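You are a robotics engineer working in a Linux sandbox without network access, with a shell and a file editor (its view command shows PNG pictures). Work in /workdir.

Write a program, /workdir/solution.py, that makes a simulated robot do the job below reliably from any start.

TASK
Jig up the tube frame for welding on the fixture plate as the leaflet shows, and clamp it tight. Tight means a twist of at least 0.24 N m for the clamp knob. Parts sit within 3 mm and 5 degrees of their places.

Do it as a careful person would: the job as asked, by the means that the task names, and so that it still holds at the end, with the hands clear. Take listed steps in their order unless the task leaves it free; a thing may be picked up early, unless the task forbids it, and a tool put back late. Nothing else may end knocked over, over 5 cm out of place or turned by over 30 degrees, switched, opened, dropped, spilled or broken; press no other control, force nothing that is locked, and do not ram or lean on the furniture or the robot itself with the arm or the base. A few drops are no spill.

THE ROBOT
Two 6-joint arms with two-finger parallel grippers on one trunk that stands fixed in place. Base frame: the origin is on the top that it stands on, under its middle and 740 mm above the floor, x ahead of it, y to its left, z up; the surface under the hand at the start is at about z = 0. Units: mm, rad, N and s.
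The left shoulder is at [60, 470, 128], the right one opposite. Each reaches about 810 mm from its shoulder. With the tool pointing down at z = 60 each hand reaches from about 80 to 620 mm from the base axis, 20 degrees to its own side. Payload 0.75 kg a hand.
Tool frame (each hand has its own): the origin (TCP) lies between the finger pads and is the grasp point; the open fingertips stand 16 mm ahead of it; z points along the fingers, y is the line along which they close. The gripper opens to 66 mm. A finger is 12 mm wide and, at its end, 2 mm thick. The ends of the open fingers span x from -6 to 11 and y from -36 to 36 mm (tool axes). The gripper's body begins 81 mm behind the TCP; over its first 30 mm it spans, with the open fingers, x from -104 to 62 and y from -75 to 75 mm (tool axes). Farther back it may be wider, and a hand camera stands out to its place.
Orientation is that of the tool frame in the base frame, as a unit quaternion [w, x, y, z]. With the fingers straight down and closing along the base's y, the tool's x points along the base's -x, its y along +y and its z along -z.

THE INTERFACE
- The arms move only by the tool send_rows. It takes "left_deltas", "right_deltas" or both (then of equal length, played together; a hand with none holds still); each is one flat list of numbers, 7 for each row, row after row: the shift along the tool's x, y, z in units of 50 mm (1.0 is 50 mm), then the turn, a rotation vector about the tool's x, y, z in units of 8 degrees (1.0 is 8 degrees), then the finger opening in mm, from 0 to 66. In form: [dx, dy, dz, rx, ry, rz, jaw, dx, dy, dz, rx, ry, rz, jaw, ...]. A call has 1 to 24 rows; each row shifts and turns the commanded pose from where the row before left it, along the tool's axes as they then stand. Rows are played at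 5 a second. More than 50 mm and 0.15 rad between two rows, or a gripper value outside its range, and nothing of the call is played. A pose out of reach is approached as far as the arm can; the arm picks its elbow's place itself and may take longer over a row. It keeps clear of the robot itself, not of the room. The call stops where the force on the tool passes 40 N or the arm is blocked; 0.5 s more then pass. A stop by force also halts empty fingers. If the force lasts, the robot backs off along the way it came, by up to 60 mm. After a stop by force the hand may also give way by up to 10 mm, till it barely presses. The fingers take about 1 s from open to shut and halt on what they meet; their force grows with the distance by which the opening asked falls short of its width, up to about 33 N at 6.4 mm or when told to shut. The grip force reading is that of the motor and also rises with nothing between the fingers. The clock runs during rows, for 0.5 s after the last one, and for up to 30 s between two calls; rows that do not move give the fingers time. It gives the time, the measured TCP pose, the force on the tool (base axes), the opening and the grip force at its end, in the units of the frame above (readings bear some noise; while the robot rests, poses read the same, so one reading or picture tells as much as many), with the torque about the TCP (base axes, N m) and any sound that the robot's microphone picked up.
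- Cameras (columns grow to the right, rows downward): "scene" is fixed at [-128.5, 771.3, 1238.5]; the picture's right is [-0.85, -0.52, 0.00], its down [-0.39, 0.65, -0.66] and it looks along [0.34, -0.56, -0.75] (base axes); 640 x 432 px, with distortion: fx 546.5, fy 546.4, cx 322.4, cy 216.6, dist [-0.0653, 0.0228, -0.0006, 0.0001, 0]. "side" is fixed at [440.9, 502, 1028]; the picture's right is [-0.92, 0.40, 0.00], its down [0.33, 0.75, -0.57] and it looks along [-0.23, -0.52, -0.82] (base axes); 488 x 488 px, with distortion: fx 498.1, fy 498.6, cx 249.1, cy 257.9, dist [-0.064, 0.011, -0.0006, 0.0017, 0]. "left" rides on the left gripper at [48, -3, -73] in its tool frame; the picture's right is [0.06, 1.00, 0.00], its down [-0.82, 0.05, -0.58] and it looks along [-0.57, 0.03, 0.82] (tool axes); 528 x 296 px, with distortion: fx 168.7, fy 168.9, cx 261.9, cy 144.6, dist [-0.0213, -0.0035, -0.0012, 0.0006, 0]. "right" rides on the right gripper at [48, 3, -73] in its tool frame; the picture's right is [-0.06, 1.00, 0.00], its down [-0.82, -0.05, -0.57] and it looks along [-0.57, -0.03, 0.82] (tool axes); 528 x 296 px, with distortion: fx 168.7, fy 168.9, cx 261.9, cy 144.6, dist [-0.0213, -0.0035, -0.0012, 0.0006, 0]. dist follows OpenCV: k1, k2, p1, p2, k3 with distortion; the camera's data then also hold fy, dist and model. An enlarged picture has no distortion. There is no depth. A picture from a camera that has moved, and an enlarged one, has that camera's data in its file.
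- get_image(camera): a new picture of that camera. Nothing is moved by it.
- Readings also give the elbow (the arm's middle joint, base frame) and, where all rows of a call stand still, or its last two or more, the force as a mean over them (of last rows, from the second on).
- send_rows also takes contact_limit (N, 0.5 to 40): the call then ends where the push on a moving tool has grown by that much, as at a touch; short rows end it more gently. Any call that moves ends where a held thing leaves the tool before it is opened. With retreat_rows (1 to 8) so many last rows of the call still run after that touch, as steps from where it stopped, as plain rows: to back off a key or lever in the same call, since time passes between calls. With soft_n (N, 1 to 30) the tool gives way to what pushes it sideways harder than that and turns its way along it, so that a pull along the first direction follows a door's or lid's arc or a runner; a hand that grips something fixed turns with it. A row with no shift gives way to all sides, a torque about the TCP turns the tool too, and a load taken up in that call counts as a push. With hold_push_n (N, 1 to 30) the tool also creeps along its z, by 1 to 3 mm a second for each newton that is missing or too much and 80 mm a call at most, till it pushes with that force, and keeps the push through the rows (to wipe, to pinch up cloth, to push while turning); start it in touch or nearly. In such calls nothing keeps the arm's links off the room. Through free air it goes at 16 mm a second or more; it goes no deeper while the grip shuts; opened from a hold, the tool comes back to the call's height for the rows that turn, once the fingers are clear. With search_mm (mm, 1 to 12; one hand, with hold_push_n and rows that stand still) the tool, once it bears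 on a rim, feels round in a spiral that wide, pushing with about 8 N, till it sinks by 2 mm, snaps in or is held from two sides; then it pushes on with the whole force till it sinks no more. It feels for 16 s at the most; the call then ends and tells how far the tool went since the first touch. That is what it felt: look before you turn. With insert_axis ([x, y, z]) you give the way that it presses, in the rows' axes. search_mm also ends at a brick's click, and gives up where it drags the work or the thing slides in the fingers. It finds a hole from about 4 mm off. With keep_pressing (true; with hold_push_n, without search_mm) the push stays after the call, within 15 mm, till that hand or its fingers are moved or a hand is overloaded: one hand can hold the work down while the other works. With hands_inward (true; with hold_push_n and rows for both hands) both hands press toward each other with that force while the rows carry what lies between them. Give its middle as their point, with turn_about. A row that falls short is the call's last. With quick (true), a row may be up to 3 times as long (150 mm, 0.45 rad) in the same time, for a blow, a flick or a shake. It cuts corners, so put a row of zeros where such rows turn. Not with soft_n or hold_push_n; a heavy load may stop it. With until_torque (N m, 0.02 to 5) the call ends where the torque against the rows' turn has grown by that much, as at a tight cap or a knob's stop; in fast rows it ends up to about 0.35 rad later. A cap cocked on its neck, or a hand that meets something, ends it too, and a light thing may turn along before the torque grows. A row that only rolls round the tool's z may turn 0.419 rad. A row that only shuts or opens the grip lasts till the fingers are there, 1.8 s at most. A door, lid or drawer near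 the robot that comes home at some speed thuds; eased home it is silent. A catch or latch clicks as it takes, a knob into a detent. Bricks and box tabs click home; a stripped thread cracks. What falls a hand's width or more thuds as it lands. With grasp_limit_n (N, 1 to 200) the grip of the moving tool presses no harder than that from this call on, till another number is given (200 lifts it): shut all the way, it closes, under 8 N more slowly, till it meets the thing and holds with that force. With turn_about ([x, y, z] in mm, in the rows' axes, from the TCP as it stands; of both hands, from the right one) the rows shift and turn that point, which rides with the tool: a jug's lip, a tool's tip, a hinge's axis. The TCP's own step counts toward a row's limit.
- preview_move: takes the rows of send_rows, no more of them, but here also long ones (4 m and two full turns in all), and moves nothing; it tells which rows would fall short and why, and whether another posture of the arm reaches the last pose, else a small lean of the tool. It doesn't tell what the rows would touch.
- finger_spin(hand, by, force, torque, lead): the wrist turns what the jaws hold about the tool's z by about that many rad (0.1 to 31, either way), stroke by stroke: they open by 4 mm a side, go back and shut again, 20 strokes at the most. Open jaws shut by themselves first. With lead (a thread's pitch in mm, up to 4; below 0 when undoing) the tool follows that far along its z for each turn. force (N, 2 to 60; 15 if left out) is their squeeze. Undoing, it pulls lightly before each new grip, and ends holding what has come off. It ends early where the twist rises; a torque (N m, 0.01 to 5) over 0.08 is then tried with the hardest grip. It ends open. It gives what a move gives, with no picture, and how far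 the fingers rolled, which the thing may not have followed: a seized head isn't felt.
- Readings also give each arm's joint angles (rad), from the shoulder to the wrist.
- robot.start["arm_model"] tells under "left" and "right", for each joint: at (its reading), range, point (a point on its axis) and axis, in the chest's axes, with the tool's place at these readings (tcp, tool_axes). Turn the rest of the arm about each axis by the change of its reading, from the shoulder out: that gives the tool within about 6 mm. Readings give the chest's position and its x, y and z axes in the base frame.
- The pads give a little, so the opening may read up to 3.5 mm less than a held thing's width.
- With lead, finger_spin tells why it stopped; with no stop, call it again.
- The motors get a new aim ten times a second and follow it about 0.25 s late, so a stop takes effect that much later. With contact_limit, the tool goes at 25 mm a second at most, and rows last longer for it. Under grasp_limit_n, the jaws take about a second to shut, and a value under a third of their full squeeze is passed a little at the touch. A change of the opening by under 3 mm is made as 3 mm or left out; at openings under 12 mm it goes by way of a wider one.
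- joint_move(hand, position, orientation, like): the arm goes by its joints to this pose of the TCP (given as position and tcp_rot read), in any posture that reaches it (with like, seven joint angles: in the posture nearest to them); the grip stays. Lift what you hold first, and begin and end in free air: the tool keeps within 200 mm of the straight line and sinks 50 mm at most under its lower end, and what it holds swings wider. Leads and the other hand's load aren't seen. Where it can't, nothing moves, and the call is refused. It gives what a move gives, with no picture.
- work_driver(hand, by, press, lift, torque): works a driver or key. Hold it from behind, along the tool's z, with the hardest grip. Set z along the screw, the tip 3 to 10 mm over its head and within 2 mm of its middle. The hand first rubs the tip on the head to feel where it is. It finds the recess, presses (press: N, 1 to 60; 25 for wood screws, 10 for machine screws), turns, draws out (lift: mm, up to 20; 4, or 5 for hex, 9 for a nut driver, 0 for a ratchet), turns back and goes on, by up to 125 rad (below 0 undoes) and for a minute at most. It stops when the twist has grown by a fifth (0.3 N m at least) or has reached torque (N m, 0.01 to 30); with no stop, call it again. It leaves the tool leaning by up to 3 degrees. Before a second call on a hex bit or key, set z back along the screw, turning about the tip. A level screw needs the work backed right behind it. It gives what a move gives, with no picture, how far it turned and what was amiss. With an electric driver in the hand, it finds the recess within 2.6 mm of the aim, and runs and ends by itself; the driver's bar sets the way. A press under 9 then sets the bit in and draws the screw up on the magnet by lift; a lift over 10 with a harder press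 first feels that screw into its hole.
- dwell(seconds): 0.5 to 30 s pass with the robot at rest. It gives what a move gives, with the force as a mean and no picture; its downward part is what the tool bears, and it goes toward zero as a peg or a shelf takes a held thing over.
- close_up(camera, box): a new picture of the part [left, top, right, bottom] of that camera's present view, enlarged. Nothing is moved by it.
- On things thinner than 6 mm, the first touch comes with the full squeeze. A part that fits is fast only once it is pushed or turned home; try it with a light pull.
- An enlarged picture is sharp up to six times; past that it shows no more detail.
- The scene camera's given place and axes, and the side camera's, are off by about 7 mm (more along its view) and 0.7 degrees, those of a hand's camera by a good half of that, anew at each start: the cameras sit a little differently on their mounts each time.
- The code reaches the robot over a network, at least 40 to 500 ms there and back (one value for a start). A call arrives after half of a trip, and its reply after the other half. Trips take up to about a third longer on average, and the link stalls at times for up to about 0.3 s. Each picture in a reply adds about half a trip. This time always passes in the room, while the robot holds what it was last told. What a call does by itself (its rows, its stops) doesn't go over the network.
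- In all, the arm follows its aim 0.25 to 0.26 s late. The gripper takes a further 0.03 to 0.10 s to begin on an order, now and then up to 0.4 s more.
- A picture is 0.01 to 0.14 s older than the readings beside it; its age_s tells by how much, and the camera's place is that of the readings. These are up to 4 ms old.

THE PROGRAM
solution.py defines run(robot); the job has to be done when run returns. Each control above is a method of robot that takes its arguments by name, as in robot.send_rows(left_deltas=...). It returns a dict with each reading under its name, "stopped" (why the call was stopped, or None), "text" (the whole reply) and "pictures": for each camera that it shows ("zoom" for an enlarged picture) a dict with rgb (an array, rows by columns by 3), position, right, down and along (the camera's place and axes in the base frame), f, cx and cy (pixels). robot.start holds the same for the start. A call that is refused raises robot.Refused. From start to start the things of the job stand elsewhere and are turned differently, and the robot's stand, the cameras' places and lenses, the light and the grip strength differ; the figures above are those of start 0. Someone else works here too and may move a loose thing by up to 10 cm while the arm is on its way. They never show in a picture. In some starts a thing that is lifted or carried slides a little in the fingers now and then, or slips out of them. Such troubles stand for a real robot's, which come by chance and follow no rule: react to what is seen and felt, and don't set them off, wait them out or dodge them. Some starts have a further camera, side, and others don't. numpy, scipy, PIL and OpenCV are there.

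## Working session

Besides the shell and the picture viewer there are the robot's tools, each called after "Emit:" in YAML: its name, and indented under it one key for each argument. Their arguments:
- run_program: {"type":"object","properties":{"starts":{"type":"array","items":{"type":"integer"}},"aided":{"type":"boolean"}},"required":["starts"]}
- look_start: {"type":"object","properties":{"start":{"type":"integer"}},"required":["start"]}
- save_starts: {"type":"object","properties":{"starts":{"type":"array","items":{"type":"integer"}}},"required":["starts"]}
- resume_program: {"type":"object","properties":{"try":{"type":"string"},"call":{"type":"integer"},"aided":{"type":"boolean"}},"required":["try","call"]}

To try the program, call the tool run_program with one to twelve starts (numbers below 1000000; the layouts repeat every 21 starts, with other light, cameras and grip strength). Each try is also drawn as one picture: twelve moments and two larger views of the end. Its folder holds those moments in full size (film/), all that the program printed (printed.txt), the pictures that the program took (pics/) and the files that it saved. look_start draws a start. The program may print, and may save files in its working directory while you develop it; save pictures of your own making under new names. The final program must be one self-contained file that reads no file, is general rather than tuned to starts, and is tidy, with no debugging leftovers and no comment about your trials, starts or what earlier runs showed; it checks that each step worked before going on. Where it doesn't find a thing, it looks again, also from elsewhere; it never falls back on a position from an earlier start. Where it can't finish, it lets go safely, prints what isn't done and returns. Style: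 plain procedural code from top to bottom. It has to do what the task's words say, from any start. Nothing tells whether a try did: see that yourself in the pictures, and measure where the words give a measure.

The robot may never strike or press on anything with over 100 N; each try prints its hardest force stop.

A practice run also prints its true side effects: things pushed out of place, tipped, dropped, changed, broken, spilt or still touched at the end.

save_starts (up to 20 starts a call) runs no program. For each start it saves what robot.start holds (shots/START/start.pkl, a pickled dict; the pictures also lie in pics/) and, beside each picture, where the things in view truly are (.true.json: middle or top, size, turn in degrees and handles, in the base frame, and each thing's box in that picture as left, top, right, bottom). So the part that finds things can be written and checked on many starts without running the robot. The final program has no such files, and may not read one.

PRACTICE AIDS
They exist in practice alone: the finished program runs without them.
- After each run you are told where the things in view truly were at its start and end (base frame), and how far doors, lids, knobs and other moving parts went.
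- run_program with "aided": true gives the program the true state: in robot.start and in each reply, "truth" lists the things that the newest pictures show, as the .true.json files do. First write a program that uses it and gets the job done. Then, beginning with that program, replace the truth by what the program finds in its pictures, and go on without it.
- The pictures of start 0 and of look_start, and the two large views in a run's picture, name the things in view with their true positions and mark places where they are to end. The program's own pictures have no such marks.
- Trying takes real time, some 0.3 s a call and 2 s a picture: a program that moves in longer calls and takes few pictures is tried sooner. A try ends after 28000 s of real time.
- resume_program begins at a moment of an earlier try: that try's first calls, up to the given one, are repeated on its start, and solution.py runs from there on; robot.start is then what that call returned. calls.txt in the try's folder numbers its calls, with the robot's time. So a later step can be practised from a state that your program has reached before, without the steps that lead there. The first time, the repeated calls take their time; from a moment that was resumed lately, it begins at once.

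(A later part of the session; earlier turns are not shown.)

```bash
cd /workdir && cat src/e_spot.py src/f_lost.py
```

```text
# ---------------------------------------------------------------- spotting the parts

# Half length, half width and the height of the top where each kind of part is laid out.
SIZES = {"stop": (12, 12, 40), "fence": (75, 12, 33), "long tube": (112, 12.5, 25), "short tube": (62, 12.5, 25),
         "strap": (85, 11, 10), "knob": (18, 18, 75)}
TUBES = ("long tube", "short tube")
ROUND = ("stop", "knob")


def likeness(colours, white, kind):
    """How well each pixel has the colour of this kind of thing, from 0 to 1."""
    red, green, blue = np.moveaxis(np.log(colours + 0.002) - white, -1, 0)
    warm, yellow = red - green, green - blue
    if kind == "stop":
        margin = np.minimum(yellow - warm - 0.72, 0.9 - warm)
    elif kind == "knob":
        margin = np.minimum(warm - 0.95 + 0.5 * (colours[..., 0] > 0.93), yellow - 1.2)
    elif kind == "fence":
        margin = warm - yellow - 0.5
    elif kind == "strap":
        margin = -np.maximum(warm, yellow) - 0.4
    elif kind == "wood":
        margin = np.minimum(np.minimum(yellow - 0.3, 0.9 - warm), 0.35 - np.abs(yellow - warm - 0.3))
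    else:
        margin = np.minimum(0.22 + 0.35 * (colours.max(-1) > 0.85) - np.abs(warm), 0.33 - np.abs(yellow))
    return np.clip(0.5 + margin / 0.2, 0, 1)


def template(kind):
    """Points on a part's top, and four groups of points just outside it."""
    length, width, _ = SIZES[kind]
    if kind in ROUND:
        core = np.r_[circle(0.3 * width, 0, count=4), circle(0.72 * width, 0, count=8)]
        return core[:, :3], circle(width + 7, 0, count=24)[:, :3].reshape(4, 6, 3)
    core = np.array([(x, y, 0) for x in np.linspace(5 - length, length - 5, 10) for y in (-5, 5)])
    sides = [[(x, side * (width + 7), 0) for x in np.linspace(8 - length, length - 8, 6)] for side in (-1, 1)]
    ends = [[(side * (length + 8), y, 0) for y in np.linspace(-5, 5, 6)] for side in (-1, 1)]
    return core, np.array(sides + ends)


def spot(view, kind, middle, reach, others, z=None):
    """Scored poses at which a part of this kind may lie, within reach of a point."""
    length, _, laid_out = SIZES[kind]
    z = laid_out if z is None else z
    corner = np.asarray(middle[:2]) - reach - length - 12
    top, seen = from_above(view, corner, np.full(2, 2 * (reach + length + 12)), z, 2, others)
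    like, bright = likeness(top, view.white, kind), np.log(top[..., 1] + 0.002)
    if kind in TUBES and seen.any():
        like *= bright > np.median(bright[seen]) - 1.3
    layers = cv2.GaussianBlur(np.dstack([like * seen, bright * seen, seen]).astype(np.float32), (0, 0), 1.2)
    stride = 1 if kind in ROUND else 2
    stands_out = np.maximum(like - cv2.blur(like, (30, 30)), bright - cv2.blur(bright, (30, 30)))
    cells = stride * np.argwhere(((layers[..., 0] > 0.6) & (stands_out > 0.15))[::stride, ::stride])
    cells = cells[np.linalg.norm(corner + 2 * cells - middle[:2], axis=1) < reach][:30000]
    if not len(cells):
        return []
    core, outside = template(kind)
    yaws = [0] if kind in ROUND else np.arange(-90, 90, 3)
    scores = []
    for yaw in yaws:
        inner, outer = [sample(layers, cells[:, None, ::-1] + carry(turn(z=yaw), points.reshape(-1, 3))[:, 1::-1] / 2)
                        for points in (core, outside)]
        inner, outer = inner.mean(1), outer.reshape(-1, 4, 6, 3)
        colour, shown = inner[:, 0] / (inner[:, 2] + 1e-3), outer[..., 2].mean(2)
        contrast = colour[:, None] - outer[..., 0].mean(2) / (shown + 1e-3)
        if kind in TUBES and z > PLATE_TOP + 10:
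            around = np.where(outer[..., 2] > 0.5, outer[..., 1] / (outer[..., 2] + 1e-3), -9).max(2)
            contrast = np.maximum(contrast, 1.5 * ((inner[:, 1] / (inner[:, 2] + 1e-3))[:, None] - around))
        contrast = np.clip(contrast, 0, 1) * shown + 0.3 * (1 - shown)
        scores.append(colour ** 2 * inner[:, 2] * (0.7 * contrast.mean(1) + 0.3 * contrast.min(1)))
    best, score = np.argmax(scores, axis=0), np.max(scores, axis=0)
    return strongest([thing(kind, shift(*(corner + 2 * cells[k]), z) @ turn(z=yaws[best[k]]), score[k])
                      for k in np.argsort(-score)[:400] if score[k] > 0.3])


def overlap(first, second):
    """Whether two parts, seen from above, take up the same place."""
    points = carry(inverse(second.pose) @ first.pose, template(first.kind)[0])
    return (np.abs(points[:, :2]) < SIZES[second.kind][:2]).all(1).mean() > 0.15


def strongest(things):
    """Of findings that are rivals for one place, the best."""
    kept = []
    for found in sorted(things, key=lambda found: -found.score):
        if not any(alike(found, other) and overlap(found, other) for other in kept):
            kept.append(found)
    return kept


def without(things, part):
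    return [other for other in things if other is not part]


def alike(first, second):
    return first.kind == second.kind or first.kind in TUBES and second.kind in TUBES


def shows_colour(view, part, others):
    """How much of a part's top has its colour in this view, or None where most of the top is hidden."""
    points = carry(part.pose, template(part.kind)[0])
    seen = visible(view, points, others)
    if seen.mean() < 0.6:
        return None
    return likeness(sample(view.image, project(view, points[seen])[None]), view.white, part.kind).mean()


def note(job, view, middle, reach, kinds=tuple(SIZES)):
    """Bring the list of loose parts up to date with what this view shows round a point."""
    screens = job.placed + [job.plate] + [job.astray] * bool(job.astray)
    for part in list(job.loose):
        colour = shows_colour(view, part, screens)
        if colour is not None and np.linalg.norm(part.pose[:2, 3] - view.pose[:2, 3]) < 260 and colour < 0.4:
            job.loose = without(job.loose, part)
    for kind in sorted(kinds, key=lambda kind: -SIZES[kind][2]):
        knobs = [part for part in job.loose if part.kind == "knob" and kind == "stop"]
        found = spot(view, kind, middle, reach, screens + knobs)
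        sure = 0.6 if kind in TUBES else 0.5
        job.loose = strongest(job.loose + [part for part in found if part.score > sure and on_bench(job, kind, part.pose[:3, 3])])


def on_bench(job, kind, point):
    x, y = point[:2]
    clear_of_robot = min(np.hypot(x - arm.points[0][0], y - arm.points[0][1]) for arm in (job.left, job.right)) > 140
    return clear_of_robot and 60 < x < 620 and from_wall(job.right, point) > 0 and y < (330 if kind in TUBES else 200)


def rack_under(parts):
    """The rack as an obstacle, taken to reach a little beyond the parts that stand in it; a list of one or none."""
    feet = [carry(part.pose, block(SIZES[part.kind][0] + 8, 22, 0, 1)) * [1, 1, 0] for part in parts if part.kind in ROUND + ("fence",)]
    middle = np.median([foot.mean(0) for foot in feet], axis=0) if feet else 0
    corners = [foot + [0, 0, z] for foot in feet if np.linalg.norm(foot.mean(0) - middle) < 200 for z in (0, RACK_TOP - 5)]
    return [SimpleNamespace(pose=np.eye(4), solids=[solid_of(np.concatenate(corners))])] if corners else []


def spot_wall(view):
    """The line on the right where the wood of the bench ends and the wall stands, as a pose whose x runs along it; or None."""
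    corner = np.array([240.0, -680.0])
    top, seen = from_above(view, corner, (320, 160), 0, 2)
    yellow = np.minimum(np.log((top[..., 1] + 0.002) / (top[..., 2] + 0.002)) + view.white[2], 0.7)
    rise = ndimage.gaussian_filter(yellow, (4, 1.5), order=(0, 1)) * ndimage.minimum_filter(seen, (17, 11))
    rows = np.flatnonzero(rise.max(1) > 0.03)
    if len(rows) < 20:
        return None
    x, y = (corner + 2 * np.c_[rows, rise[rows].argmax(1)]).T
    slope, offset = least_squares(lambda line: line[0] * (x - 400) + line[1] - y, [0, np.median(y)], loss="cauchy").x
    return shift(400, offset) @ turn(z=np.clip(np.degrees(slope), -2.5, 2.5))


def vantage(arm, point, yaw, pitch, height):
    """The pose from which the camera sees a strip through this point clear of the fingers, or None."""
    lean = np.radians(pitch)
    camera = shift(*point) @ turn(z=yaw) @ shift(-height * np.tan(np.radians(10) - lean), 0, height)
    goal = camera @ hand_pose((0, 0, 0), 0, pitch) @ shift(*-arm.mount[:3, 3])
    clear_of_wall = from_wall(arm, carry(goal, [(0, 0, 0), (0, 0, -100)])).min() > 85
    return goal if clear_of_wall and angles_for(arm, goal) is not None else None


# The strips of the bench, each with the arm that looks at it and the way its camera faces.
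STRIPS = [("right", (470, -170), 0), ("right", (330, -530), 90), ("right", (330, -430), 90), ("right", (290, -10), 90),
          ("left", (300, 70), -90), ("left", (300, 180), -90), ("right", (130, -200), 0),
          ("right", (300, -300), 90), ("right", (300, -150), 90), ("left", (300, 280), -90),
          ("left", (300, 125), -90), ("left", (300, 230), -90), ("left", (400, 120), 0), ("left", (220, 120), 0)]


# ---------------------------------------------------------------- looking for a part that may lie in any pose

# The tilt of a round part that lies on its side, and the height of its coloured body's middle then.
LYING = {"stop": (90, 12), "knob": (76, 17.5)}


def evidence(job, view, kind, point, reach, known):
    """How much each ray that passes near a point speaks for a part that is not among the known, laid onto the bench."""
    eye = view.pose[:3, 3]
    half = min(1.5 * (reach + SIZES[kind][0] + 40), 400)
    grain = max(1, half / 150)
    corner = (eye + (point - eye) * eye[2] / (eye[2] - point[2]))[:2] - half
    (top, bare), (_, new), (_, off_plate) = [from_above(view, corner, (2 * half, 2 * half), 0, grain, screens) for screens in (
        known, [other for other in known if other.kind == kind], [job.plate])]
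    like = likeness(top, view.white, kind)
    if kind in TUBES:
        bright, plate = np.log(top[..., 1] + 0.002), bare & ~off_plate
        ground = np.where(plate, bright, np.median(bright[plate]) if plate.any() else 0)
        ground = cv2.resize(ndimage.median_filter(ground[::5, ::5], int(18 / grain)), bright.shape)
        like *= np.where(off_plate, bright > np.median(bright) - 1.3, np.clip(3 * (bright - ground) - 1, 0, 1))
        new = bare = bare & ~ndimage.maximum_filter(cv2.blur(like * bare, (int(70 / grain),) * 2) > 0.7, int(90 / grain))
    layer = (like * new - (1 - like) * (bare + 0.1) * (0.25 if kind == "stop" else 1)).astype(np.float32)
    return SimpleNamespace(eye=eye, corner=corner, grain=grain, layer=cv2.GaussianBlur(layer, (0, 0), 1))


def agreement(maps, kind, guesses):
    """How much of the evidence a part would cover, for guesses at its middle, its turn and its tilt."""
    skin, total = SHAPES[kind].skin, 0
    turns = Rotation.from_euler("ZY", guesses[:, 3:], degrees=True).as_matrix().swapaxes(1, 2)
    points, normals = (skin[:, :3] - middle_of(kind)[:3, 3]) @ turns + guesses[:, None, :3], skin[:, 3:] @ turns
    for seen in maps:
        rays = points - seen.eye
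        stretch = -seen.eye[2] / rays[..., 2]
        areas = np.maximum(0, -(normals * rays).sum(2)) / np.linalg.norm(rays, axis=2) * stretch ** 2
        cells = (seen.eye[:2] + rays[..., :2] * stretch[..., None] - seen.corner) / seen.grain
        total += (areas * sample(seen.layer, cells[..., ::-1])).sum(1)
    return total / len(maps) / (np.linalg.norm(skin[:, 3:], axis=1).sum() / 4)


def middle_of(kind):
    """The middle of a part's coloured body, in the part's frame."""
    return shift(z=-(13 if kind == "knob" else SHOULDERS[kind]) / 2)


def posed(kind, middle, yaw, pitch, roll=0):
    return shift(*middle) @ turn(z=yaw) @ turn(y=pitch) @ turn(x=roll) @ inverse(middle_of(kind))


def rough_pose(job, views, kind, point, reach, known):
    """The middle, turn and tilt of a part that the colours show within reach of a point, or None.
    Random guesses are improved step by step."""
    random, maps = np.random.default_rng(0), [evidence(job, view, kind, point, reach, known) for view in views]
    middles = []
    for seen in maps:
        cells = random.permutation(np.argwhere(seen.layer > 0.5).repeat(10, axis=0))[:9000]
        feet = np.c_[cells * seen.grain + seen.corner, np.zeros(len(cells))]
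        middles += [middle for middle in feet + (seen.eye - feet) * random.uniform(5, 75, (len(feet), 1)) / seen.eye[2]
                    if np.hypot(*(middle - point)[:2]) < reach and on_bench(job, kind, middle)]
    if not middles:
        return None
    middles = random.permutation(middles)[:3000]
    guesses = np.c_[middles, random.uniform(-90, 90, (len(middles), 2)) * [1, kind in ROUND]]
    scores = agreement(maps, kind, guesses)
    guesses, scores = guesses[np.argsort(-scores)[:40]], -np.sort(-scores)[:40]
    for size in np.geomspace(8, 0.5, 120):
        steps = random.normal(0, size, guesses.shape) * (random.random(guesses.shape) < 0.5)
        tried = guesses + steps * np.r_[1, 1, 1, np.full(2, 57 / SIZES[kind][0])]
        tried[:, 2] = np.clip(tried[:, 2], 4, 85)
        gained = agreement(maps, kind, tried)
        guesses[gained > scores], scores = tried[gained > scores], np.maximum(scores, gained)
    return guesses[scores.argmax()] if scores.max() > 0.2 else None


def exact_pose(job, views, kind, guess):
    """The fit of a part's edges near a rough guess; of a round part, every direction is tried."""
    middle, (yaw, pitch) = guess[:3], guess[3:]
    if kind in ROUND:
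        starts = [posed(kind, middle + [0, 0, up], 0, pitch) for pitch in (0, 180) for up in (0, -6, 6, 12)]
        starts += [posed(kind, middle, yaw, pitch) for pitch in (25, 52, LYING[kind][0], 120) for yaw in range(0, 360, 20)]
    else:
        starts = [posed(kind, middle + [0, 0, up], yaw, wrap(tilt, 180), roll) for tilt in (0, pitch) for up in (-4, 0, 4, 8)
                  for roll in {"fence": (0, 90, 180, 270), "strap": (0, 90)}.get(kind, (0,))]
    others = standing_over(job, thing(kind, starts[0]))
    spread = np.array([4, 4, 4, 0.01 if kind in TUBES else 10, 10, 0.01 if kind == "stop" else 5])
    moves = [turn(z=spin) for spin in range(0, 60, 10)] if kind in ROUND else level_moves(8, 2, [0])
    fits = [fit_pose(views, kind, start if kind == "stop" else search_shift(views, kind, start, moves, others), spread, others,
                     (5, 4, 3, 2, 1.2), about=middle_of(kind)) for start in starts]
    fits = [fit_pose(views, kind, fit.pose, spread, others, (3, 2, 1.5, 1, 0.7, 0.6), about=middle_of(kind))
            for fit in sorted(fits, key=lambda fit: -fit.count)[:8]]
    return max(fits, key=lambda fit: fit.count)


def look_round(job, kind, guess):
    """Views from three sides of the place where a part is guessed to be."""
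    point = guess[:3]
    arm, views = job.right if point[1] < 50 else job.left, []
    take_turn(job, arm)
    arm.trim = np.eye(4)
    yaws = [0] * (kind in ROUND) + [wrap(guess[3] + 60, 180) + 30 - back for back in (0, 180)] + [0, 90, -90]
    for yaw, (pitch, aside) in itertools.product(yaws, ((22, 0), (-15, 70), (-15, -70), (5, 90), (5, -90), (0, 0))):
        goal = vantage(arm, carry(shift(*point) @ turn(z=yaw), [0, aside, 0]), yaw, pitch, max(225 - point[2], 170))
        if goal is not None and len(views) < 3 and abs(yaw) < 150 and all(
                np.linalg.norm(miss(goal @ arm.mount, view.pose)[:3]) > 75 for view in views):
            travel(job, arm, goal, OPEN)
            views.append(look_at(arm, point + (SIZES[kind][0] + 50) * circle(1, 0, count=8)[:, :3]))
    return views


def pin_down(job, kind, guess, known):
    """The part that closer looks find near a guess, or None."""
    for _ in range(2):
        views, point = look_round(job, kind, guess), guess[:3]
        guess = rough_pose(job, views, kind, point, 50 + SIZES[kind][0] / 2, known) if len(views) > 1 else None
        if guess is None:
            return None
        if np.linalg.norm(guess[:2] - point[:2]) < 25:
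            break
    fit = exact_pose(job, views, kind, guess)
    place = fit.pose @ middle_of(kind)
    DEBUG("pin", kind, fit, views, place[:3, 3], place[2, :3] * 57, heading(place))
    if kind == "strap" and place[2, 2] < 0:
        place = place @ turn(x=180)
    if upright(place) and abs(place[2, 0]) * SIZES[kind][0] < 3:
        place = shift(*place[:3, 3]) @ turn(z=heading(place))
    return thing(kind, place @ inverse(middle_of(kind))) if fit.share > (0.5 if kind in TUBES else 0.38) and fit.count > 90 else None


def hunt(job, kind, near):
    """Seek a part that may lie anywhere and anyhow, first round the point where it was last."""
    job.loose = [other for other in without(job.loose, job.astray) if other.score > 0 or other.kind != kind]
    job.astray = None
    name, across = ("right", 90) if near[1] < 50 else ("left", -90)
    mistaken = [thing("stop", job.plate.pose @ shift(*bush)) for bush in HOLES[BUSHES]]
    for name, point, yaw in [(name, near[:2], 0), (name, near[:2], across)] + strips_from(near):
        view = survey(job, getattr(job, name), point, yaw)
        for _ in range(3 if view else 0):
            guess = rough_pose(job, [view], kind, np.r_[point, 30], 300, job.loose + job.placed + mistaken)
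            if guess is None:
                break
            part = pin_down(job, kind, guess, job.loose + job.placed)
            if part:
                job.astray = part
                note(job, view, np.array(point), 200, TUBES + ("strap",))
                job.loose.append(part)
                return part
            mistaken.append(thing(kind, posed(kind, guess[:3], *guess[3:])))
    raise Trouble("no %s was found" % kind)
```

```bash
cd /workdir && cat src/f_hand.py
```

```text
# ---------------------------------------------------------------- keeping clear

PAD = np.array([3.5, 0.0, 8.0])


def hand_points(gap):
    """Points on the outside of the gripper, in the tool's frame."""
    levels = [(-2 - 20 * share, 11 + 14 * share, 2 + 22 * share, 16 - 61 * share) for share in np.linspace(0, 1, 9)]
    finger = np.array([(x, gap / 2 + y, z) for back, front, thick, z in levels + [(-25, 29, 26, -62)]
                       for x in np.linspace(back, front, 4) for y in (0, thick)])
    body = np.array([(37, 30, -81), (-37, 30, -81), (20, 75, -81), (-20, 75, -81), (28, 52, -81), (-28, 52, -81),
                     (62, 12, -81), (55, 12, -62), (-70, 22, -95), (-104, 22, -95), (-104, 22, -150)])
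    half = np.r_[finger, body]
    return np.r_[half, half * [1, -1, 1]]


def part_points(kind):
    """Points on the outside of a part, in its own frame."""
    length, width, _ = SIZES[kind]
    return np.array(list(itertools.product(np.linspace(-length, length, int(length / 6) + 1), (-width, 0, width),
                                           (0, -HEIGHTS[kind]))))


def room_among(things, points):
    """How far these points of the base frame stay from some things."""
    least = np.inf
    for other in things:
        local = carry(inverse(other.pose), points)
        least = min(least, *[(solid[:, :3] @ local.T + solid[:, 3:]).max(0).min() for solid in other.solids])
    return least


def clearance(job, points, skip=None):
    """How far these points stay from the bench, the wall and all known things."""
    return min(points[:, 2].min() + 5, from_wall(job.right, points).min() - 6,
               room_among(without(job.loose + job.placed + job.fixed, skip), points))


def room_for_fingers(job, kind, tool, skip=None):
    """The room that the hand has round a part, and the opening that gives it."""
    width = 2 * SIZES[kind][1]
    return max((min(clearance(job, np.concatenate([carry(shift(z=lift) @ tool, hand_points(width + spare))
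                                                   for lift in (0, 8)]), skip), spare / 2 - 1.5, 4), width + spare)
               for spare in (20, 14, 10, 7))


def held_pose(arm):
    return where(arm) @ arm.grip


def travel(job, arm, goal, jaw=None):
    """Go to a pose by a way that is high enough for the hand and what it holds."""
    start = where(arm)
    points = hand_points(max(arm.gap, jaw or 0))
    if arm.held:
        points = np.r_[points, carry(arm.grip, part_points(arm.held.kind))]
    for height in np.arange(min(start[2, 3], goal[2, 3]), max(200, start[2, 3] + 1), 10):
        first, last = [shift(z=max(0, height - end[2, 3])) @ end for end in (start, goal)]
        swept = np.concatenate([carry(step, points) for step in steps_to(first, last, 15)])
        if clearance(job, swept[from_wall(job.right, swept) > 50]) > 32:
            break
    corners = [first] * int(first[2, 3] > start[2, 3] + 3)
    corners += [step for step in steps_to(first, last, 25)[:-1] if angles_for(arm, step) is None]
    corners += [last] * int(last[2, 3] > goal[2, 3] + 3)
    move(arm, *[within_reach(arm, corner) for corner in corners], goal, jaw=jaw, rest=2)


def go_home(job, *arms):
    for arm in arms or (job.right, job.left):
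        if np.linalg.norm(miss(HOME[arm.name], where(arm))[:3]) > 30:
            travel(job, arm, HOME[arm.name])


def take_turn(job, arm):
    """Send the other arm home, so that this one has the bench to itself."""
    go_home(job, job.left if arm is job.right else job.right)


# ---------------------------------------------------------------- looking for parts

def survey(job, arm, point, yaw):
    """A view of the strip of the bench through a point, or None where the arm cannot take it."""
    for pitch, height in itertools.product((10, 0, -10, -20), (270, 210)):
        goal = vantage(arm, (*point, 0), yaw, pitch, height)
        if goal is not None:
            take_turn(job, arm)
            travel(job, arm, goal, OPEN)
            return look(arm)
    return None


def find_wall(arm):
    for x in (430, 370, 490):
        move(arm, hand_pose((x, -450, 210), 0, 10), rest=2)
        wall = spot_wall(look(arm))
        if wall is not None:
            return wall
    raise Trouble("the wall on the right was not found")


def strips_from(point):
    return sorted(STRIPS, key=lambda strip: np.hypot(*(strip[1] - point[:2])))


def find(job, kind, near):
    """The laid out part of this kind that is nearest to a point, or None. Where some are missing, the bench is searched."""
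    wanted = sum(step.kind == kind for step in STEPS) - sum(part.kind == kind for part in job.placed)
    for name, point, yaw in [(None, None, None)] + strips_from(near):
        view = name and survey(job, getattr(job, name), point, yaw)
        if view:
            note(job, view, np.array(point), 330)
        parts = [part for part in job.loose if part.kind == kind and part.score > 0]
        if len(parts) >= wanted:
            break
    return min(parts, key=lambda part: np.linalg.norm(part.pose[:2, 3] - near[:2]) - 1000 * min(part.score, 0.8), default=None)


def outline(kind, place):
    return carry(place, part_points(kind))


def level_moves(along, across, yaws):
    return [shift(x, y) @ turn(z=yaw) for x in range(-along, along + 1) for y in range(-across, across + 1) for yaw in yaws]


def socket(kind, place):
    """What hides the pin or the shaft of a part that stands in a hole."""
    return thing("socket", place @ shift(z=-SHOULDERS[kind] - 1.5))


def close_views(arm, kind, place, wide):
    points = outline(kind, place)
    distances = np.linalg.norm(points - wide.pose[:3, 3], axis=1)
    return [look_at(arm, points[distances < distances.min() + (45 if kind not in ROUND else 90)], 12)] + [wide] * (kind not in ROUND)


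def examine(job, arm, part):
    """Look at a part from where the hand is and measure its pose. Gives whether it was there."""
    kind, start, wide = part.kind, part.pose, look(arm)
    if part is job.astray:
        others = standing_over(job, part)
        moves = [inverse(start) @ shift(x, y) @ start for x in range(-4, 5) for y in range(-4, 5)]
        spread = np.array([2, 2, 2, 0.5, 0.5, 0.5])
    else:
        found = spot(wide, kind, start[:3, 3], 25, job.placed + [job.plate], start[2, 3])
        if not found:
            job.loose = without(job.loose, part)
            note(job, wide, start[:3, 3], 160)
            return False
        others, start = without(job.loose, part) + job.placed + [job.plate, socket(kind, start)], found[0].pose
        moves = {"stop": level_moves(6, 6, [0]), "knob": level_moves(11, 11, range(0, 60, 6))}.get(kind) or level_moves(24, 6, range(-2, 3))
        spread = np.array([3, 3, 0.3, 0.01, 0.01, 0.01 if kind == "stop" else 3])
    views = close_views(arm, kind, start, wide)
    fit = fit_pose(views, kind, search_shift(views, kind, start, moves, others), spread, others)
    DEBUG("examine", kind, fit, views)
    part.pose, part.score = (fit.pose, 1.0) if fit.share > 0.35 else (part.pose, 0.0)
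    return part.score > 0


def standing_over(job, part):
    """The things that may hide some of a part, whatever it lies on."""
    top = (part.pose @ middle_of(part.kind))[2, 3] + SHOULDERS[part.kind] / 2
    return [other for other in without(job.loose + job.placed, part) if other.pose[2, 3] > top + 5]


# ---------------------------------------------------------------- picking up

SHOULDERS = {"stop": 20, "fence": 13, "long tube": 25, "short tube": 25, "strap": 10, "knob": 27}
HEIGHTS = {"stop": 34, "fence": 27, "long tube": 25, "short tube": 25, "strap": 10, "knob": 68}

# How far under a part's top the middle of the pads goes, and the grips to try: place along the part and pitch.
DEPTHS = {"stop": 9.5, "fence": 3, "long tube": 7, "short tube": 7.5, "strap": 0.5, "knob": 7}
GRIPS = {"stop": [(0, 0), (0, 12), (0, 20)], "knob": [(0, pitch) for pitch in (-35, -42, -48, -25, -15, -7, 18, 26)],
         "fence": [(10, 0), (0, 0), (16, 0), (-10, 0), (-16, 0), (10, 20), (0, -20)],
         "long tube": [(0, 0), (10, 0), (-10, 0), (0, 20), (0, -20), (22, 0), (-22, 0), (22, 15), (-22, -15),
                       (34, 0), (-34, 0), (34, 20), (-34, -20), (46, 20), (-46, -20)],
         "short tube": [(18, 0), (8, 10), (0, 0), (-15, 0), (0, -20), (28, 0), (18, 20), (-28, 0), (-18, -20)],
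         "strap": [(0, 0), (15, 0), (-15, 0), (0, 20), (0, -20), (35, 0), (-35, 0), (30, 20), (-30, -20)]}
# Further grips for a part that has gone astray, and how much higher a tube may be taken where there is little room.
LEANS = [(0, pitch) for pitch in (-30, 30, -48, 42, 90, -90, 135, -135)]
SHALLOW = 6


def grasp_of(kind, offset, pitch, yaw=0, rise=0):
    """The tool's pose in the part's frame."""
    cos, sin = np.cos(np.radians(pitch)), np.sin(np.radians(pitch))
    lower = np.sign(cos) * (PAD[2] * (abs(cos) - 1) + 7 * abs(sin))
    return turn(z=yaw) @ hand_pose((-offset, 0, lower + rise - DEPTHS[kind]), 0, pitch) @ shift(*-PAD)


def comfortable(arm, goal, spare=SPARE):
    return -goal[2, 2] > 0.5 and abs(facing(goal)) < 150 and all(
        angles_for(arm, shift(z=lift) @ goal, spare) is not None for lift in (0, 40))


def grasps_for(job, part):
    """The ways to take a part, the best first, each with the tool's turn about the part's z."""
    kind, grips = part.kind, GRIPS[part.kind]
    if kind not in ROUND:
        turns = sorted((0, 180), key=lambda yaw: abs(wrap(heading(part.pose) + yaw - 30)))
    elif abs(part.pose[2, 2]) > 0.98:
        turns = [yaw - heading(part.pose) for yaw in (90, 120, 60, -90, -60, -120, -105, -135, 30, 45, 0, -30, 145, -145)]
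    else:
        turns = np.degrees(np.arctan2(part.pose[2, 1], part.pose[2, 0])) + np.array([0, 180])
    if part is job.astray or not upright(part.pose):
        grips = grips + LEANS + [(share * SIZES[kind][0], 0) for share in (0.65, -0.65, 0.85, -0.85) if kind not in ROUND]
    for rise, (offset, pitch), yaw in itertools.product((0, SHALLOW) if kind in TUBES else (0,), grips, turns):
        yield grasp_of(kind, offset, pitch, yaw, rise), yaw


def plan_grasp(job, arm, part, goal, like=None):
    """Choose how to hold a part so that it can be both taken and set down at the goal; where a pose of the tool is
    given, with the tool turned much like that. Gives the grasp, the opening and the goal, turned to suit; or None.
    To get a part that has gone astray back onto the bench, the fingers may wedge it a little off its neighbours."""
    spare = SPARE if like is None else SPARE / 3
    best, best_room = None, -3 if part is job.astray and (goal[2, 3] < PLATE_TOP + 5 or not upright(goal)) else 0.2
    for grasp, yaw in grasps_for(job, part):
        tool = part.pose @ grasp
        if like is not None and np.trace((inverse(like) @ tool)[:3, :3]) < 1 + 2 * np.cos(np.radians(25)):
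            continue
        if not comfortable(arm, tool, spare) or any(np.abs((tool - failed)[:3] * [60, 60, 60, 1]).max() < 9 for failed in job.failed):
            continue
        room, opening = room_for_fingers(job, part.kind, tool, part)
        ends = [goal @ turn(z=end - yaw) for end in range(0, 360, 30 if part.kind in ROUND and upright(goal) else 180)]
        for end in sorted(ends, key=lambda end: abs(facing(end @ grasp) - 0.9 * facing(tool))):
            if room > best_room + 0.3:
                least = min(room, 3 + room_for_fingers(job, part.kind, end @ grasp, part)[0])
                if least > max(best_room + 0.3, min(room, 3) - 0.01) and comfortable(arm, end @ grasp, spare):
                    if not (clear_of_body(arm, tool, spare) and clear_of_body(arm, end @ grasp, spare)):
                        break
                    best, best_room = (grasp, opening, end), least
        if best_room >= 4:
            break
    return best


def viewpoint(arm, kind, place, grasp):
    """A pose above a grasp from which the camera sees the whole part."""
    tool = place @ grasp
    level = shift(*place[:3, 3]) @ turn(z=facing(tool))
    goal = shift(z=50 + 0.25 * SIZES[kind][0]) @ tool
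    camera = carry(inverse(level) @ goal, arm.mount[:3, 3])
    first_seen = camera[0] + camera[2] * np.tan(np.radians(3) - np.arcsin(-level[:3, 0] @ goal[:3, 2]))
    for share in (1, 0.5, 0):
        back = shift(*level[:3, 0] * share * min(0, -SIZES[kind][0] - 5 - first_seen)) @ goal
        if angles_for(arm, back) is not None:
            return back
    return within_reach(arm, goal)


def reach_down(arm, tool, height):
    """Come down on a grasp from a height above it, and make up what friction holds back."""
    move(arm, shift(z=height) @ tool, pace=12, rest=2)
    if np.linalg.norm(miss(tool, where(arm))[:2]) > 1.3:
        move(arm, shift(z=height - 4) @ tool, pace=12, rest=2)
    move(arm, tool, pace=8, rest=2, learn=False)
    for _ in range(3):
        short = miss(where(arm), tool)[2]
        if short < 1.2 or arm.push > 12:
            break
        play(arm, [shift(z=-min(short, 4)) @ arm.aim] * 3)
    if miss(where(arm), tool)[2] > 3.5:
        raise Trouble("something is in the way of the fingers")


def has_moved(view, kind, place):
    """Whether the colour of a bar shows it shifted along its length from a pose."""
    length = SIZES[kind][0]
    points = carry(place, np.outer(np.arange(-length - 100, length + 100), [1, 0, 0]))
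    like = (likeness(sample(view.image, project(view, points)[None])[0], view.white, kind) - 0.5) * visible(view, points, ())
    covered = np.convolve(like, np.ones(2 * length), "valid")
    return covered.max() > covered[94:107].max() + 2


def pick_up(job, arm, part, goal):
    """Take a part so that it can be set down at the goal. Gives the goal, turned to suit the grip."""
    take_turn(job, arm)
    arm.trim = np.eye(4)
    plan = plan_grasp(job, arm, part, goal)
    for _ in range(3):
        if plan is None:
            raise Trouble("there is no room to take the " + part.kind)
        job.trying = tool = part.pose @ plan[0]
        travel(job, arm, viewpoint(arm, part.kind, part.pose, plan[0]), max(plan[1], 44))
        if not examine(job, arm, part):
            raise Trouble("the %s is not where it was" % part.kind)
        plan = plan_grasp(job, arm, part, goal, like=tool)
        if plan:
            break
        plan = plan_grasp(job, arm, part, goal)
    else:
        raise Trouble("the %s could not be measured" % part.kind)
    grasp, opening, end = plan
    job.astray, job.trying = part, part.pose @ grasp
    move(arm, shift(z=DEPTHS[part.kind] + 24) @ part.pose @ grasp, jaw=opening, rest=0)
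    reach_down(arm, part.pose @ grasp, DEPTHS[part.kind] + 16)
    before = miss(part.pose @ grasp, where(arm))
    play(arm, [arm.aim], jaw=0)
    if abs(arm.gap - 2 * SIZES[part.kind][1] + 1) > 3:
        raise Trouble("the fingers missed the " + part.kind)
    off = six_of(inverse(where(arm)) @ part.pose @ grasp)
    arm.grip = nudge(off * [1, 0, 1, 0, 1, 0]) @ inverse(grasp)
    view = look_at(arm, outline(part.kind, held_pose(arm)), 10)
    if part.kind not in ROUND and part.pose[2, 3] < PLATE_TOP + 3 and len(job.failed) < 2 and has_moved(view, part.kind, held_pose(arm)):
        raise Trouble("the %s has been moved" % part.kind)
    job.loose, arm.held = without(job.loose, part), part
    DEBUG("grasp", part.kind, before[:3], off * [1, 1, 1, 57, 57, 57], arm.gap, "pitch %.0f yaw %.0f" % (np.degrees(np.arccos(-grasp[2, 2])), facing(where(arm))))
    fit_grip(arm, view, lifted=False)
    move(arm, shift(z=LIFTS[part.kind]) @ where(arm), pace=6, rest=0)
    job.trying, job.failed = None, []
    if part.kind in ROUND:
        return end
    arm.grip = arm.grip @ inverse(end) @ goal
    return goal


LIFTS = {"stop": 20, "fence": 20, "long tube": 12, "short tube": 12, "strap": 12, "knob": 50}


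def fit_grip(arm, view, lifted=True):
    """Measure how the held part lies in the fingers, also where it has slid since it was lifted."""
    kind, start = arm.held.kind, held_pose(arm)
    others = [socket(kind, start)] * int(not lifted and upright(start))
    if kind == "knob":
        start = search_shift([view], kind, start, [turn(z=spin) for spin in range(-30, 30, 2)], others)
    pads = inverse(start) @ where(arm) @ shift(*PAD)
    spread = np.array([0.4 if kind == "long tube" else 1.2, 1, 0.5, 0.2, 0.3, 0.3])
    reaches = (2.5, 1.5, 1, 0.7, 0.6)
    fit = kept = slid = fit_pose([view], kind, start, spread, others, reaches, about=pads)
    if lifted:
        slides = [pads @ shift(x, 0, z) @ turn(y=pitch) @ inverse(pads) for x in np.arange(-6, 6.1, 1.5)
                  for z in np.arange(-4.5, 12.1, 1.5) for pitch in np.arange(-18, 18.1, 2 if kind == "stop" else 1)]
        slid = fit_pose([view], kind, search_shift([view], kind, start, slides, ()), spread * [4, 1, 8, 1, 20, 1], (),
                        reaches[1:], start, pads)
        fit = slid if slid.share > max(kept.share + 0.12, 0.7) else kept
    LOG[-1]["grip"] = (kind, arm.grip, lifted)
    DEBUG("grip" if fit is kept else "SLID", kind, fit, [view], d6(inverse(pads) @ inverse(start) @ fit.pose @ pads), "/ %.2f %.2f" % (kept.share, slid.share))
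    arm.grip = inverse(where(arm)) @ fit.pose


# ---------------------------------------------------------------- setting down

def trim_to_plate(job, arm, part):
    """Correct what is left of the arm's error by the holes that the camera sees from here."""
    view = look(arm, (80, 0, 448, 206))
    others = job.placed + job.loose + [part]
    fit = fit_pose([view], "plate", job.plate.pose, np.array([1, 1, 0.7, 0.15, 0.15, 0.2]), others, (2, 1.5, 1, 0.7, 0.5))
    DEBUG("trim", "plate", fit, [view], d6(inverse(job.plate.pose) @ fit.pose))
    if fit.count > 25 and fit.share > 0.6:
        arm.trim = job.plate.pose @ inverse(fit.pose) @ arm.trim


def off_seat(arm, goal):
    """How far the ends of the held part's underside are from their places, in the goal's frame."""
    kind = arm.held.kind
    ends = np.array([(side * SIZES[kind][0] * (kind not in ROUND), 0, -HEIGHTS[kind]) for side in (-1, 1)])
    return carry(inverse(goal) @ held_pose(arm), ends) - ends


def bring(arm, goal, **options):
    """Bring the held part to a pose. Gives how far it stays above that."""
    move(arm, goal @ inverse(arm.grip), rest=2, **options)
    DEBUG("bring", arm.held.kind, off_seat(arm, goal).ravel(), arm.push)
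    return miss(where(arm), goal @ inverse(arm.grip))[2]


def wiggle(arm, goal):
    """Stir the held part under a light push. Gives how far it then stays above a pose."""
    middle = arm.aim
    pivot = shift(*held_pose(arm)[:3, 3])
    twist = 0 if arm.held.kind in ROUND else 0.6
    play(arm, [shift(radius * np.cos(k * np.pi / 3), radius * np.sin(k * np.pi / 3))
               @ pivot @ turn(z=twist * np.sin(k * np.pi / 2)) @ inverse(pivot) @ middle
               for radius in (2, 3.5) for k in range(6)] + [middle] * 2)
    DEBUG("wiggle", arm.held.kind, off_seat(arm, goal).ravel(), arm.push)
    return miss(where(arm), goal @ inverse(arm.grip))[2]


def way_in(job, step, goal):
    """The poses through which a part goes to its seat, from the last one in free air on."""
    end = shift(SIZES[step.kind][0], 0, -HEIGHTS[step.kind])
    poses = [goal @ shift(x, y, z) @ end @ turn(z=skew) @ turn(y=tilt) @ inverse(end) for x, y, z, tilt, skew in step.way]
    if step.kind == "knob":
        poses[:2] = [shift(*miss(strap_at(job, goal).pose, goal)[:2]) @ above for above in poses[:2]]
    return poses


def strap_at(job, place):
    return min((part for part in job.placed if part.kind == "strap"), key=lambda part: np.linalg.norm(miss(part.pose, place)[:2]))


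def line_up(job, arm, step, goal):
    """Hold a part over its place and measure it there against the plate, and a knob's strap as well."""
    bring(arm, shift(z=10) @ way_in(job, step, goal)[0], pace=15)
    trim_to_plate(job, arm, thing(step.kind, held_pose(arm)))
    view = look_at(arm, outline(step.kind, held_pose(arm)), 10)
    fit_grip(arm, view)
    if step.kind == "knob":
        strap = strap_at(job, goal)
        fit = fit_pose([view], "strap", strap.pose, np.array([2, 2, 0.1, 0.01, 0.01, 1]), [thing("knob", held_pose(arm))])
        DEBUG("strap", "knob", fit, [view], d6(inverse(strap.pose) @ fit.pose))
        strap.pose = fit.pose


def goes_in(arm, hover, *stages):
    """Lead the held part through the stages of its way in. Gives whether it got to the last."""
    kind = arm.held.kind
    for again in range(3):
        if again:
            bring(arm, shift(z=12) @ hover, pace=15, learn=False)
        bring(arm, hover, pace=5)
        if np.abs(off_seat(arm, hover)[:, :2] * [0.5 if kind in TUBES else 1, 1]).max() < 1.1:
            break
    return all(bring(arm, stage, pace=4, learn=False) < room or kind != "knob" and wiggle(arm, stage) < room
               for stage, room in zip(stages, [2.5] * (len(stages) - 1) + [PUSH + 2]))


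def seat(job, arm, step, goal):
    """Carry the held part to its place on the plate and push it home."""
    travel(job, arm, shift(z=28) @ way_in(job, step, goal)[0] @ inverse(arm.grip))
    for aside in ((0, 0), (0, 0), (0, 0), (0, 1), (0, -1), (1, 0), (-1, 0), (0, 0)):
        try:
            line_up(job, arm, step, goal)
            if goes_in(arm, *[shift(*aside) @ stage for stage in way_in(job, step, goal)]):
                return
        except Trouble:
            if not arm.held:
                raise
            lift_off(arm)
    raise Trouble("the %s does not go into its place" % step.kind)


def lift_off(arm):
    """Draw the hand up out of whatever has stopped it."""
    try:
        move(arm, within_reach(arm, shift(z=HEIGHTS[arm.held.kind] if arm.held else 35) @ where(arm)), pace=10, learn=False)
    finally:
        anchor(arm)


def let_go(job, arm):
    """Take the push off, open the fingers and draw them up."""
    kind, arm.held = arm.held.kind, None
    start = where(arm)
    move(arm, start, rest=0)
    play(arm, [arm.aim], jaw=min(room_for_fingers(job, kind, start)[1], 2 * SIZES[kind][1] + 14))
    move(arm, shift(z=DEPTHS[kind] + 16) @ start, pace=8, rest=0)


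def measure(job, arm, kind, place):
    """Fit a part that is expected at this place on the plate."""
    view = look_at(arm, outline(kind, place), 12)
    others = [other for other in job.placed if np.linalg.norm(miss(other.pose, place)[:3]) > 10] + [socket(kind, place)]
    if kind == "knob":
        moves = [shift(z=z) @ level for level in level_moves(2, 2, range(0, 60, 6)) for z in (-2, -1, 0)]
    else:
        moves = level_moves(15 if kind == "strap" else 6, 6, (-2, -1, 0, 1, 2))
    spread = np.array([2, 2, 0.2 if kind in TUBES else 2, 1, 1, 0.01 if kind == "stop" else 3])
    fit = fit_pose([view], kind, search_shift([view], kind, place, moves, others), spread, others)
    DEBUG("measure", kind, fit, [view], d6(inverse(place) @ fit.pose), carry(inverse(job.plate.pose), fit.pose[:3, 3]))
    return fit


def in_place(kind, place, goal):
    """Whether a measured pose is that of a part in its seat."""
    off = np.abs(carry(inverse(goal), place[:3, 3]))
    level = place[2, 2] > np.cos(np.radians(6)) and abs(place[2, 0]) * SIZES[kind][0] < 3.5
    square = kind in ROUND or abs(wrap(heading(place) - heading(goal), 180)) < 3.5
    return level and square and (off < ([4.5, 2.3, 4.5] if kind in TUBES else 3)).all()


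def sits(job, arm, part, goal, grasp):
    """Look from above a grasp whether a part lies in its place, and keep its measured pose."""
    arm.trim = np.eye(4)
    travel(job, arm, viewpoint(arm, part.kind, goal, grasp), max(arm.jaw, 44))
    trim_to_plate(job, arm, thing(part.kind, goal))
    fit = measure(job, arm, part.kind, goal)
    part.pose = shift(*fit.pose[:2, 3], goal[2, 3]) @ turn(z=heading(fit.pose))
    return fit.share > 0.35 and in_place(part.kind, fit.pose, goal)


# ---------------------------------------------------------------- tightening

KNOB_SEATED = 61.7
TIGHT = 0.42
STROKE = 2.75


def roll(arm, by, step, **options):
    """Turn the wrist alone, by so many rad in steps. Gives whether a rising twist ended it."""
    count = int(np.ceil(abs(by) / step))
    aims = [arm.aim @ turn(z=np.degrees(by * (k + 1) / count)) for k in range(count)]
    return bool(play(arm, aims + aims[-1:] * 3, **options)["stopped"])


def tighten(job, arm, knob):
    """Screw a knob down stroke by stroke, until its collar is on the strap and it takes the full twist."""
    x, y = knob.pose[:2, 3] - arm.points[0][:2]
    tool = hand_pose(knob.pose[:3, 3] + [0, 0, 1.5], np.degrees(np.arctan2(y, x)))
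    travel(job, arm, shift(z=30) @ tool, 50)
    reach_down(arm, tool, 18)
    try:
        for _ in range(14):
            roll(arm, -STROKE - arm.angles[5], 0.41)
            knob.pose = shift(*measure(job, arm, "knob", knob.pose).pose[:3, 3])
            play(arm, [shift(z=np.clip(1.5 - miss(where(arm), knob.pose)[2], -3, 3)) @ arm.aim] * 2)
            play(arm, [arm.aim], jaw=0)
            firm = knob.pose[2, 3] < PLATE_TOP + KNOB_SEATED + 2.5
            if roll(arm, 2 * STROKE - 1, 0.1 if firm else 0.4, until_torque=0.15):
                while arm.twist < TIGHT and arm.angles[5] < STROKE:
                    roll(arm, 0.06 if arm.twist > 0.15 else 0.15, 0.15)
                    DEBUG("twist", "knob", float(arm.angles[5]), "%.2f" % arm.twist, arm.gap)
            tight = arm.twist >= TIGHT
            play(arm, [arm.aim], jaw=50)
            if tight and firm:
                knob.tight = True
                return
        raise Trouble("the knob does not get tight")
    finally:
        play(arm, [arm.aim], jaw=50)
        play(arm, [shift(z=lift) @ arm.aim for lift in (15, 30, 45)])
        roll(arm, -arm.angles[5] or 0.01, 0.41)
        anchor(arm)
```

```bash
cd /workdir && cat src/g_job.py
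```

```text
# ---------------------------------------------------------------- the job

PUSH = 2.5
MISHAPS = 12


def straight_down(*heights):
    return [(0, 0, z, 0, 0) for z in heights + (-PUSH,)]


# The ways into the seats. Each row gives the place of the part's leading end along, across and above its seat (mm),
# then the part's tilt and turn about that end (degrees). A tube passes one obstacle at a time and leans on it to
# gain room for the next; a knob first goes through the hole of its strap.
PINNED, LAID_ON, SCREWED = straight_down(16.5, 9, 2), straight_down(2.5), straight_down(37, 31.5, 22, 12, 3)
BETWEEN_FENCES = [(-4, -2, 19, 8, 0), (-4, -2, 10, 8, 0), (-4, -0.3, 10, 8, -1.2), (-4, -0.3, 2, 8, -1.2),
                  (3, 0.5, 2, 8, 0.8), (2.5, 0.5, 1, 0, 0.8), (0, 0, -PUSH, 0, 0)]
AT_FENCE = [(-3, 2.5, 28, 6, 0), (-3, 2.5, 16, 6, 0), (2, 2.5, 16, 6, 0), (1.5, 2.5, 14, 0, 0), (0, 2.5, 6, 0, 0),
            (0, -2.5, 2, 0, 0), (0, -2, -PUSH, 0, 0)]
BETWEEN_STOPS = [(-3, 2.2, 28, 6, 2), (-3, 2.2, 16, 6, 2), (2, 2.2, 16, 6, 2), (1.5, 2.2, 14, 0, 2), (0, 0, 6, 0, 0),
                 (0, 0, -PUSH, 0, 0)]

# The leaflet's steps: each part with the place of its top on the plate, its turn and its way in.
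STEPS = [SimpleNamespace(kind=kind, place=shift(x, y, z) @ turn(z=yaw), way=way) for kind, x, y, z, yaw, way in [
    ("stop", 100, 75, 20, 0, PINNED), ("stop", -100, 75, 20, 0, PINNED), ("stop", -50, 25, 20, 0, PINNED),
    ("stop", 50, -25, 20, 0, PINNED), ("stop", 100, -75, 20, 0, PINNED), ("stop", -100, -75, 20, 0, PINNED),
    ("fence", 0, 125, 13, 0, PINNED), ("fence", 0, -125, 13, 0, PINNED),
    ("long tube", 75, 0, 25, -90, BETWEEN_FENCES), ("long tube", -75, 0, 25, 90, BETWEEN_FENCES),
    ("short tube", 0, -100, 25, 0, AT_FENCE), ("short tube", 0, 0, 25, 0, BETWEEN_STOPS),
    ("short tube", 0, 100, 25, 180, AT_FENCE),
    ("strap", 0, 75, 35, 0, LAID_ON), ("strap", 0, -75, 35, 0, LAID_ON),
    ("knob", 0, 75, 68, 0, SCREWED), ("knob", 0, -75, 68, 0, SCREWED)]]


def rest_places(job, part):
    """Poses in which a part can be laid down, the roomiest first: a stop between the holes of the plate,
    anything else on the bench between the arms."""
    kind, others, places = part.kind, without(job.loose + job.placed, part), []
    if kind == "stop":
        spots = carry(job.plate.pose, list(itertools.product(range(-75, 76, 50), range(-100, 101, 50), [0])))
    else:
        spots, others = list(itertools.product(range(190, 421, 20), range(-20, 141, 10), [0])), others + job.fixed
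    rests = [shift(z=HEIGHTS[kind]) @ turn(z=yaw) for yaw in {"stop": [0], "knob": []}.get(kind, [0, 25, -25])]
    rests += [posed(kind, (0, 0, LYING[kind][1]), yaw, LYING[kind][0]) for yaw in (0, 180, 90, -90) if kind in ROUND]
    for (x, y, z), rest in itertools.product(spots, rests):
        room = room_among(others, carry(shift(x, y) @ rest, part_points(kind)) * [1, 1, 0] + [0, 0, z + 8])
        if room > 4:
            cost = 0.02 * np.hypot(x - 260, 3 * y) + 2 * abs(rest[1, 0]) - min(room, 50 if kind in ROUND else 18)
            places.append((cost, shift(x, y, z) @ rest))
    unlike = []
    for _, place in sorted(places, key=lambda pair: pair[0]):
        if all(np.abs((place - other)[:3] * [99, 99, 99, 1]).max() > 35 for other in unlike):
            unlike.append(place)
    return unlike[:20]


def lay_down(job, arm, place):
    part = arm.held
    travel(job, arm, shift(z=25) @ place @ inverse(arm.grip))
    bring(arm, shift(z=5) @ place, pace=10)
    bring(arm, shift(z=-3) @ place, pace=4, learn=False)
    part.pose = shift(*miss(held_pose(arm), place)[:2]) @ place
    let_go(job, arm)
    job.loose.append(part)
    job.astray = None


def lay_out(job, part, goal):
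    """Move a part to a place on the bench from which the right arm can take it to its goal."""
    go_home(job)
    later = SimpleNamespace(**{**vars(job), "loose": without(job.loose, part)})
    for place in rest_places(job, part):
        for arm in sorted((job.right, job.left), key=lambda arm: abs(arm.points[0][1] - part.pose[1, 3])):
            if plan_grasp(job, arm, part, place) and plan_grasp(later, job.right, thing(part.kind, place), goal):
                return lay_down(job, arm, pick_up(job, arm, part, place))
    job.astray = part
    raise Trouble("there is no way to take the " + part.kind)


def put_aside(job, arm):
    """Lay down what a hand holds: on a free place of the bench, or else on what lies under it."""
    spin = np.degrees(np.arctan2(arm.grip[1, 0], arm.grip[1, 1]))
    for rest, end in itertools.product(rest_places(job, arm.held), (spin, spin + 180)):
        tool = rest @ turn(z=end) @ inverse(arm.grip)
        if comfortable(arm, tool) and room_for_fingers(job, arm.held.kind, tool)[0] > 0:
            return lay_down(job, arm, rest @ turn(z=end))
    try:
        play(arm, steps_to(arm.aim, shift(z=-outline(arm.held.kind, held_pose(arm))[:, 2].min()) @ arm.aim, 5), contact_limit=8)
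    except Trouble:
        anchor(arm)
    if arm.held:
        arm.held.pose = held_pose(arm)
        let_go(job, arm)


def free_hands(job):
    """After a mishap, get both hands empty and clear of everything."""
    for arm in (job.right, job.left):
        if not arm.held and arm.jaw < arm.gap - 5:
            play(arm, [arm.aim], jaw=min(OPEN, arm.gap + 10))
        if where(arm)[2, 3] < 140:
            lift_off(arm)
        anchor(arm)
        if arm.held:
            put_aside(job, arm)


def locate(job, kind, goal):
    """The part to use next: one that has gone astray or lies on its side comes before any other."""
    job.astray = job.astray or next((part for part in job.loose if part.kind == kind and not upright(part.pose)), None)
    near = (job.astray.pose if job.astray else goal)[:3, 3]
    return not job.astray and find(job, kind, near) or hunt(job, kind, near)


def ready_to_take(job, part, goal):
    """Whether the right arm can take a part straight to its goal. A tube is gripped true only when it lies on the bench."""
    take_turn(job, job.right)
    return (part.kind not in TUBES or upright(part.pose) and part.pose[2, 3] < 31) and plan_grasp(job, job.right, part, goal)


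def put_in_place(job, step):
    """Fetch a part, seat it and see that it sits."""
    arm, kind, goal = job.right, step.kind, job.plate.pose @ step.place
    part = locate(job, kind, goal)
    if in_place(kind, part.pose, goal):
        job.loose = without(job.loose, part)
    else:
        for _ in range(3):
            if ready_to_take(job, part, goal):
                break
            lay_out(job, part, goal)
            part = part if upright(part.pose) else locate(job, kind, goal)
        end = pick_up(job, arm, part, goal)
        seat(job, arm, step, end)
        part.pose, grasp = end, inverse(arm.grip)
        DEBUG("seated", kind, d6(inverse(end) @ held_pose(arm)))
        let_go(job, arm)
        if not sits(job, arm, part, end, grasp):
            raise Trouble("the %s does not sit" % kind)
    part.step, part.tight, job.astray = step, False, None
    job.placed.append(part)


def inspect(job):
    """See that the tubes and straps that lie unclamped on top are still in their places."""
    take_turn(job, job.right)
    kinds = ("strap",) if any(part.kind == "strap" for part in job.placed) else TUBES
    held_by_knobs = [strap_at(job, part.pose) for part in job.placed if part.kind == "knob"]
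    for part in [part for part in job.placed if part.kind in kinds and all(part is not strap for strap in held_by_knobs)]:
        goal = job.plate.pose @ part.step.place
        if not sits(job, job.right, part, goal, grasp_of(part.kind, 0, 0, 180 * (abs(heading(goal)) > 135))):
            job.placed, job.astray = without(job.placed, part), part
            raise Trouble("a %s has shifted" % part.kind)
    job.shaken = False


def set_up(job):
    """Calibrate both arms on the plate and take stock of the bench."""
    move(job.left, HOME["left"])
    job.plate = job.plate or find_plate(job.right)
    job.fixed = [job.plate]
    for arm in (job.right, job.left):
        take_turn(job, arm)
        calibrate(arm, job.plate)
        if arm is job.right:
            arm.wall = find_wall(arm)
        for name, point, yaw in STRIPS[:6]:
            view = name == arm.name and survey(job, arm, point, yaw)
            if view:
                note(job, view, np.array(point), 330)
    job.fixed += rack_under(job.loose)
    job.ready = True


def steps_left(job):
    return [step for step in STEPS if all(part.step is not step for part in job.placed)]


def slack_knobs(job):
    return [part for part in job.placed if part.kind == "knob" and not part.tight]


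def work(job):
    """Do all that is left of the job."""
    free_hands(job)
    if not job.ready:
        set_up(job)
    while steps_left(job) or slack_knobs(job):
        if job.shaken and not job.astray:
            inspect(job)
        if slack_knobs(job):
            tighten(job, job.right, slack_knobs(job)[0])
        else:
            put_in_place(job, steps_left(job)[0])


def finish(job):
    """Work on after each mishap; in the end take the hands away and say what is left undone."""
    for _ in range(MISHAPS):
        try:
            work(job)
            break
        except Trouble as trouble:
            print("Mishap: %s." % trouble)
            ON_TROUBLE(job, trouble)
            job.shaken = job.shaken or bool(job.astray)
            job.failed, job.trying = [] if job.trying is None else job.failed + [job.trying], None
    for _ in range(3):
        try:
            free_hands(job)
            go_home(job)
            break
        except Trouble as trouble:
            print("Mishap while leaving: %s." % trouble)
    undone = ["place a " + step.kind for step in steps_left(job)] + ["tighten a knob" for _ in slack_knobs(job)]
    print("Not done: %s." % ", ".join(undone) if undone else "The frame is jigged up and clamped.")


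def new_job(robot):
    return SimpleNamespace(left=make_arm(robot, "left"), right=make_arm(robot, "right"), plate=None,
                           fixed=[], loose=[], placed=[], astray=None, trying=None, failed=[], shaken=False, ready=False)
```

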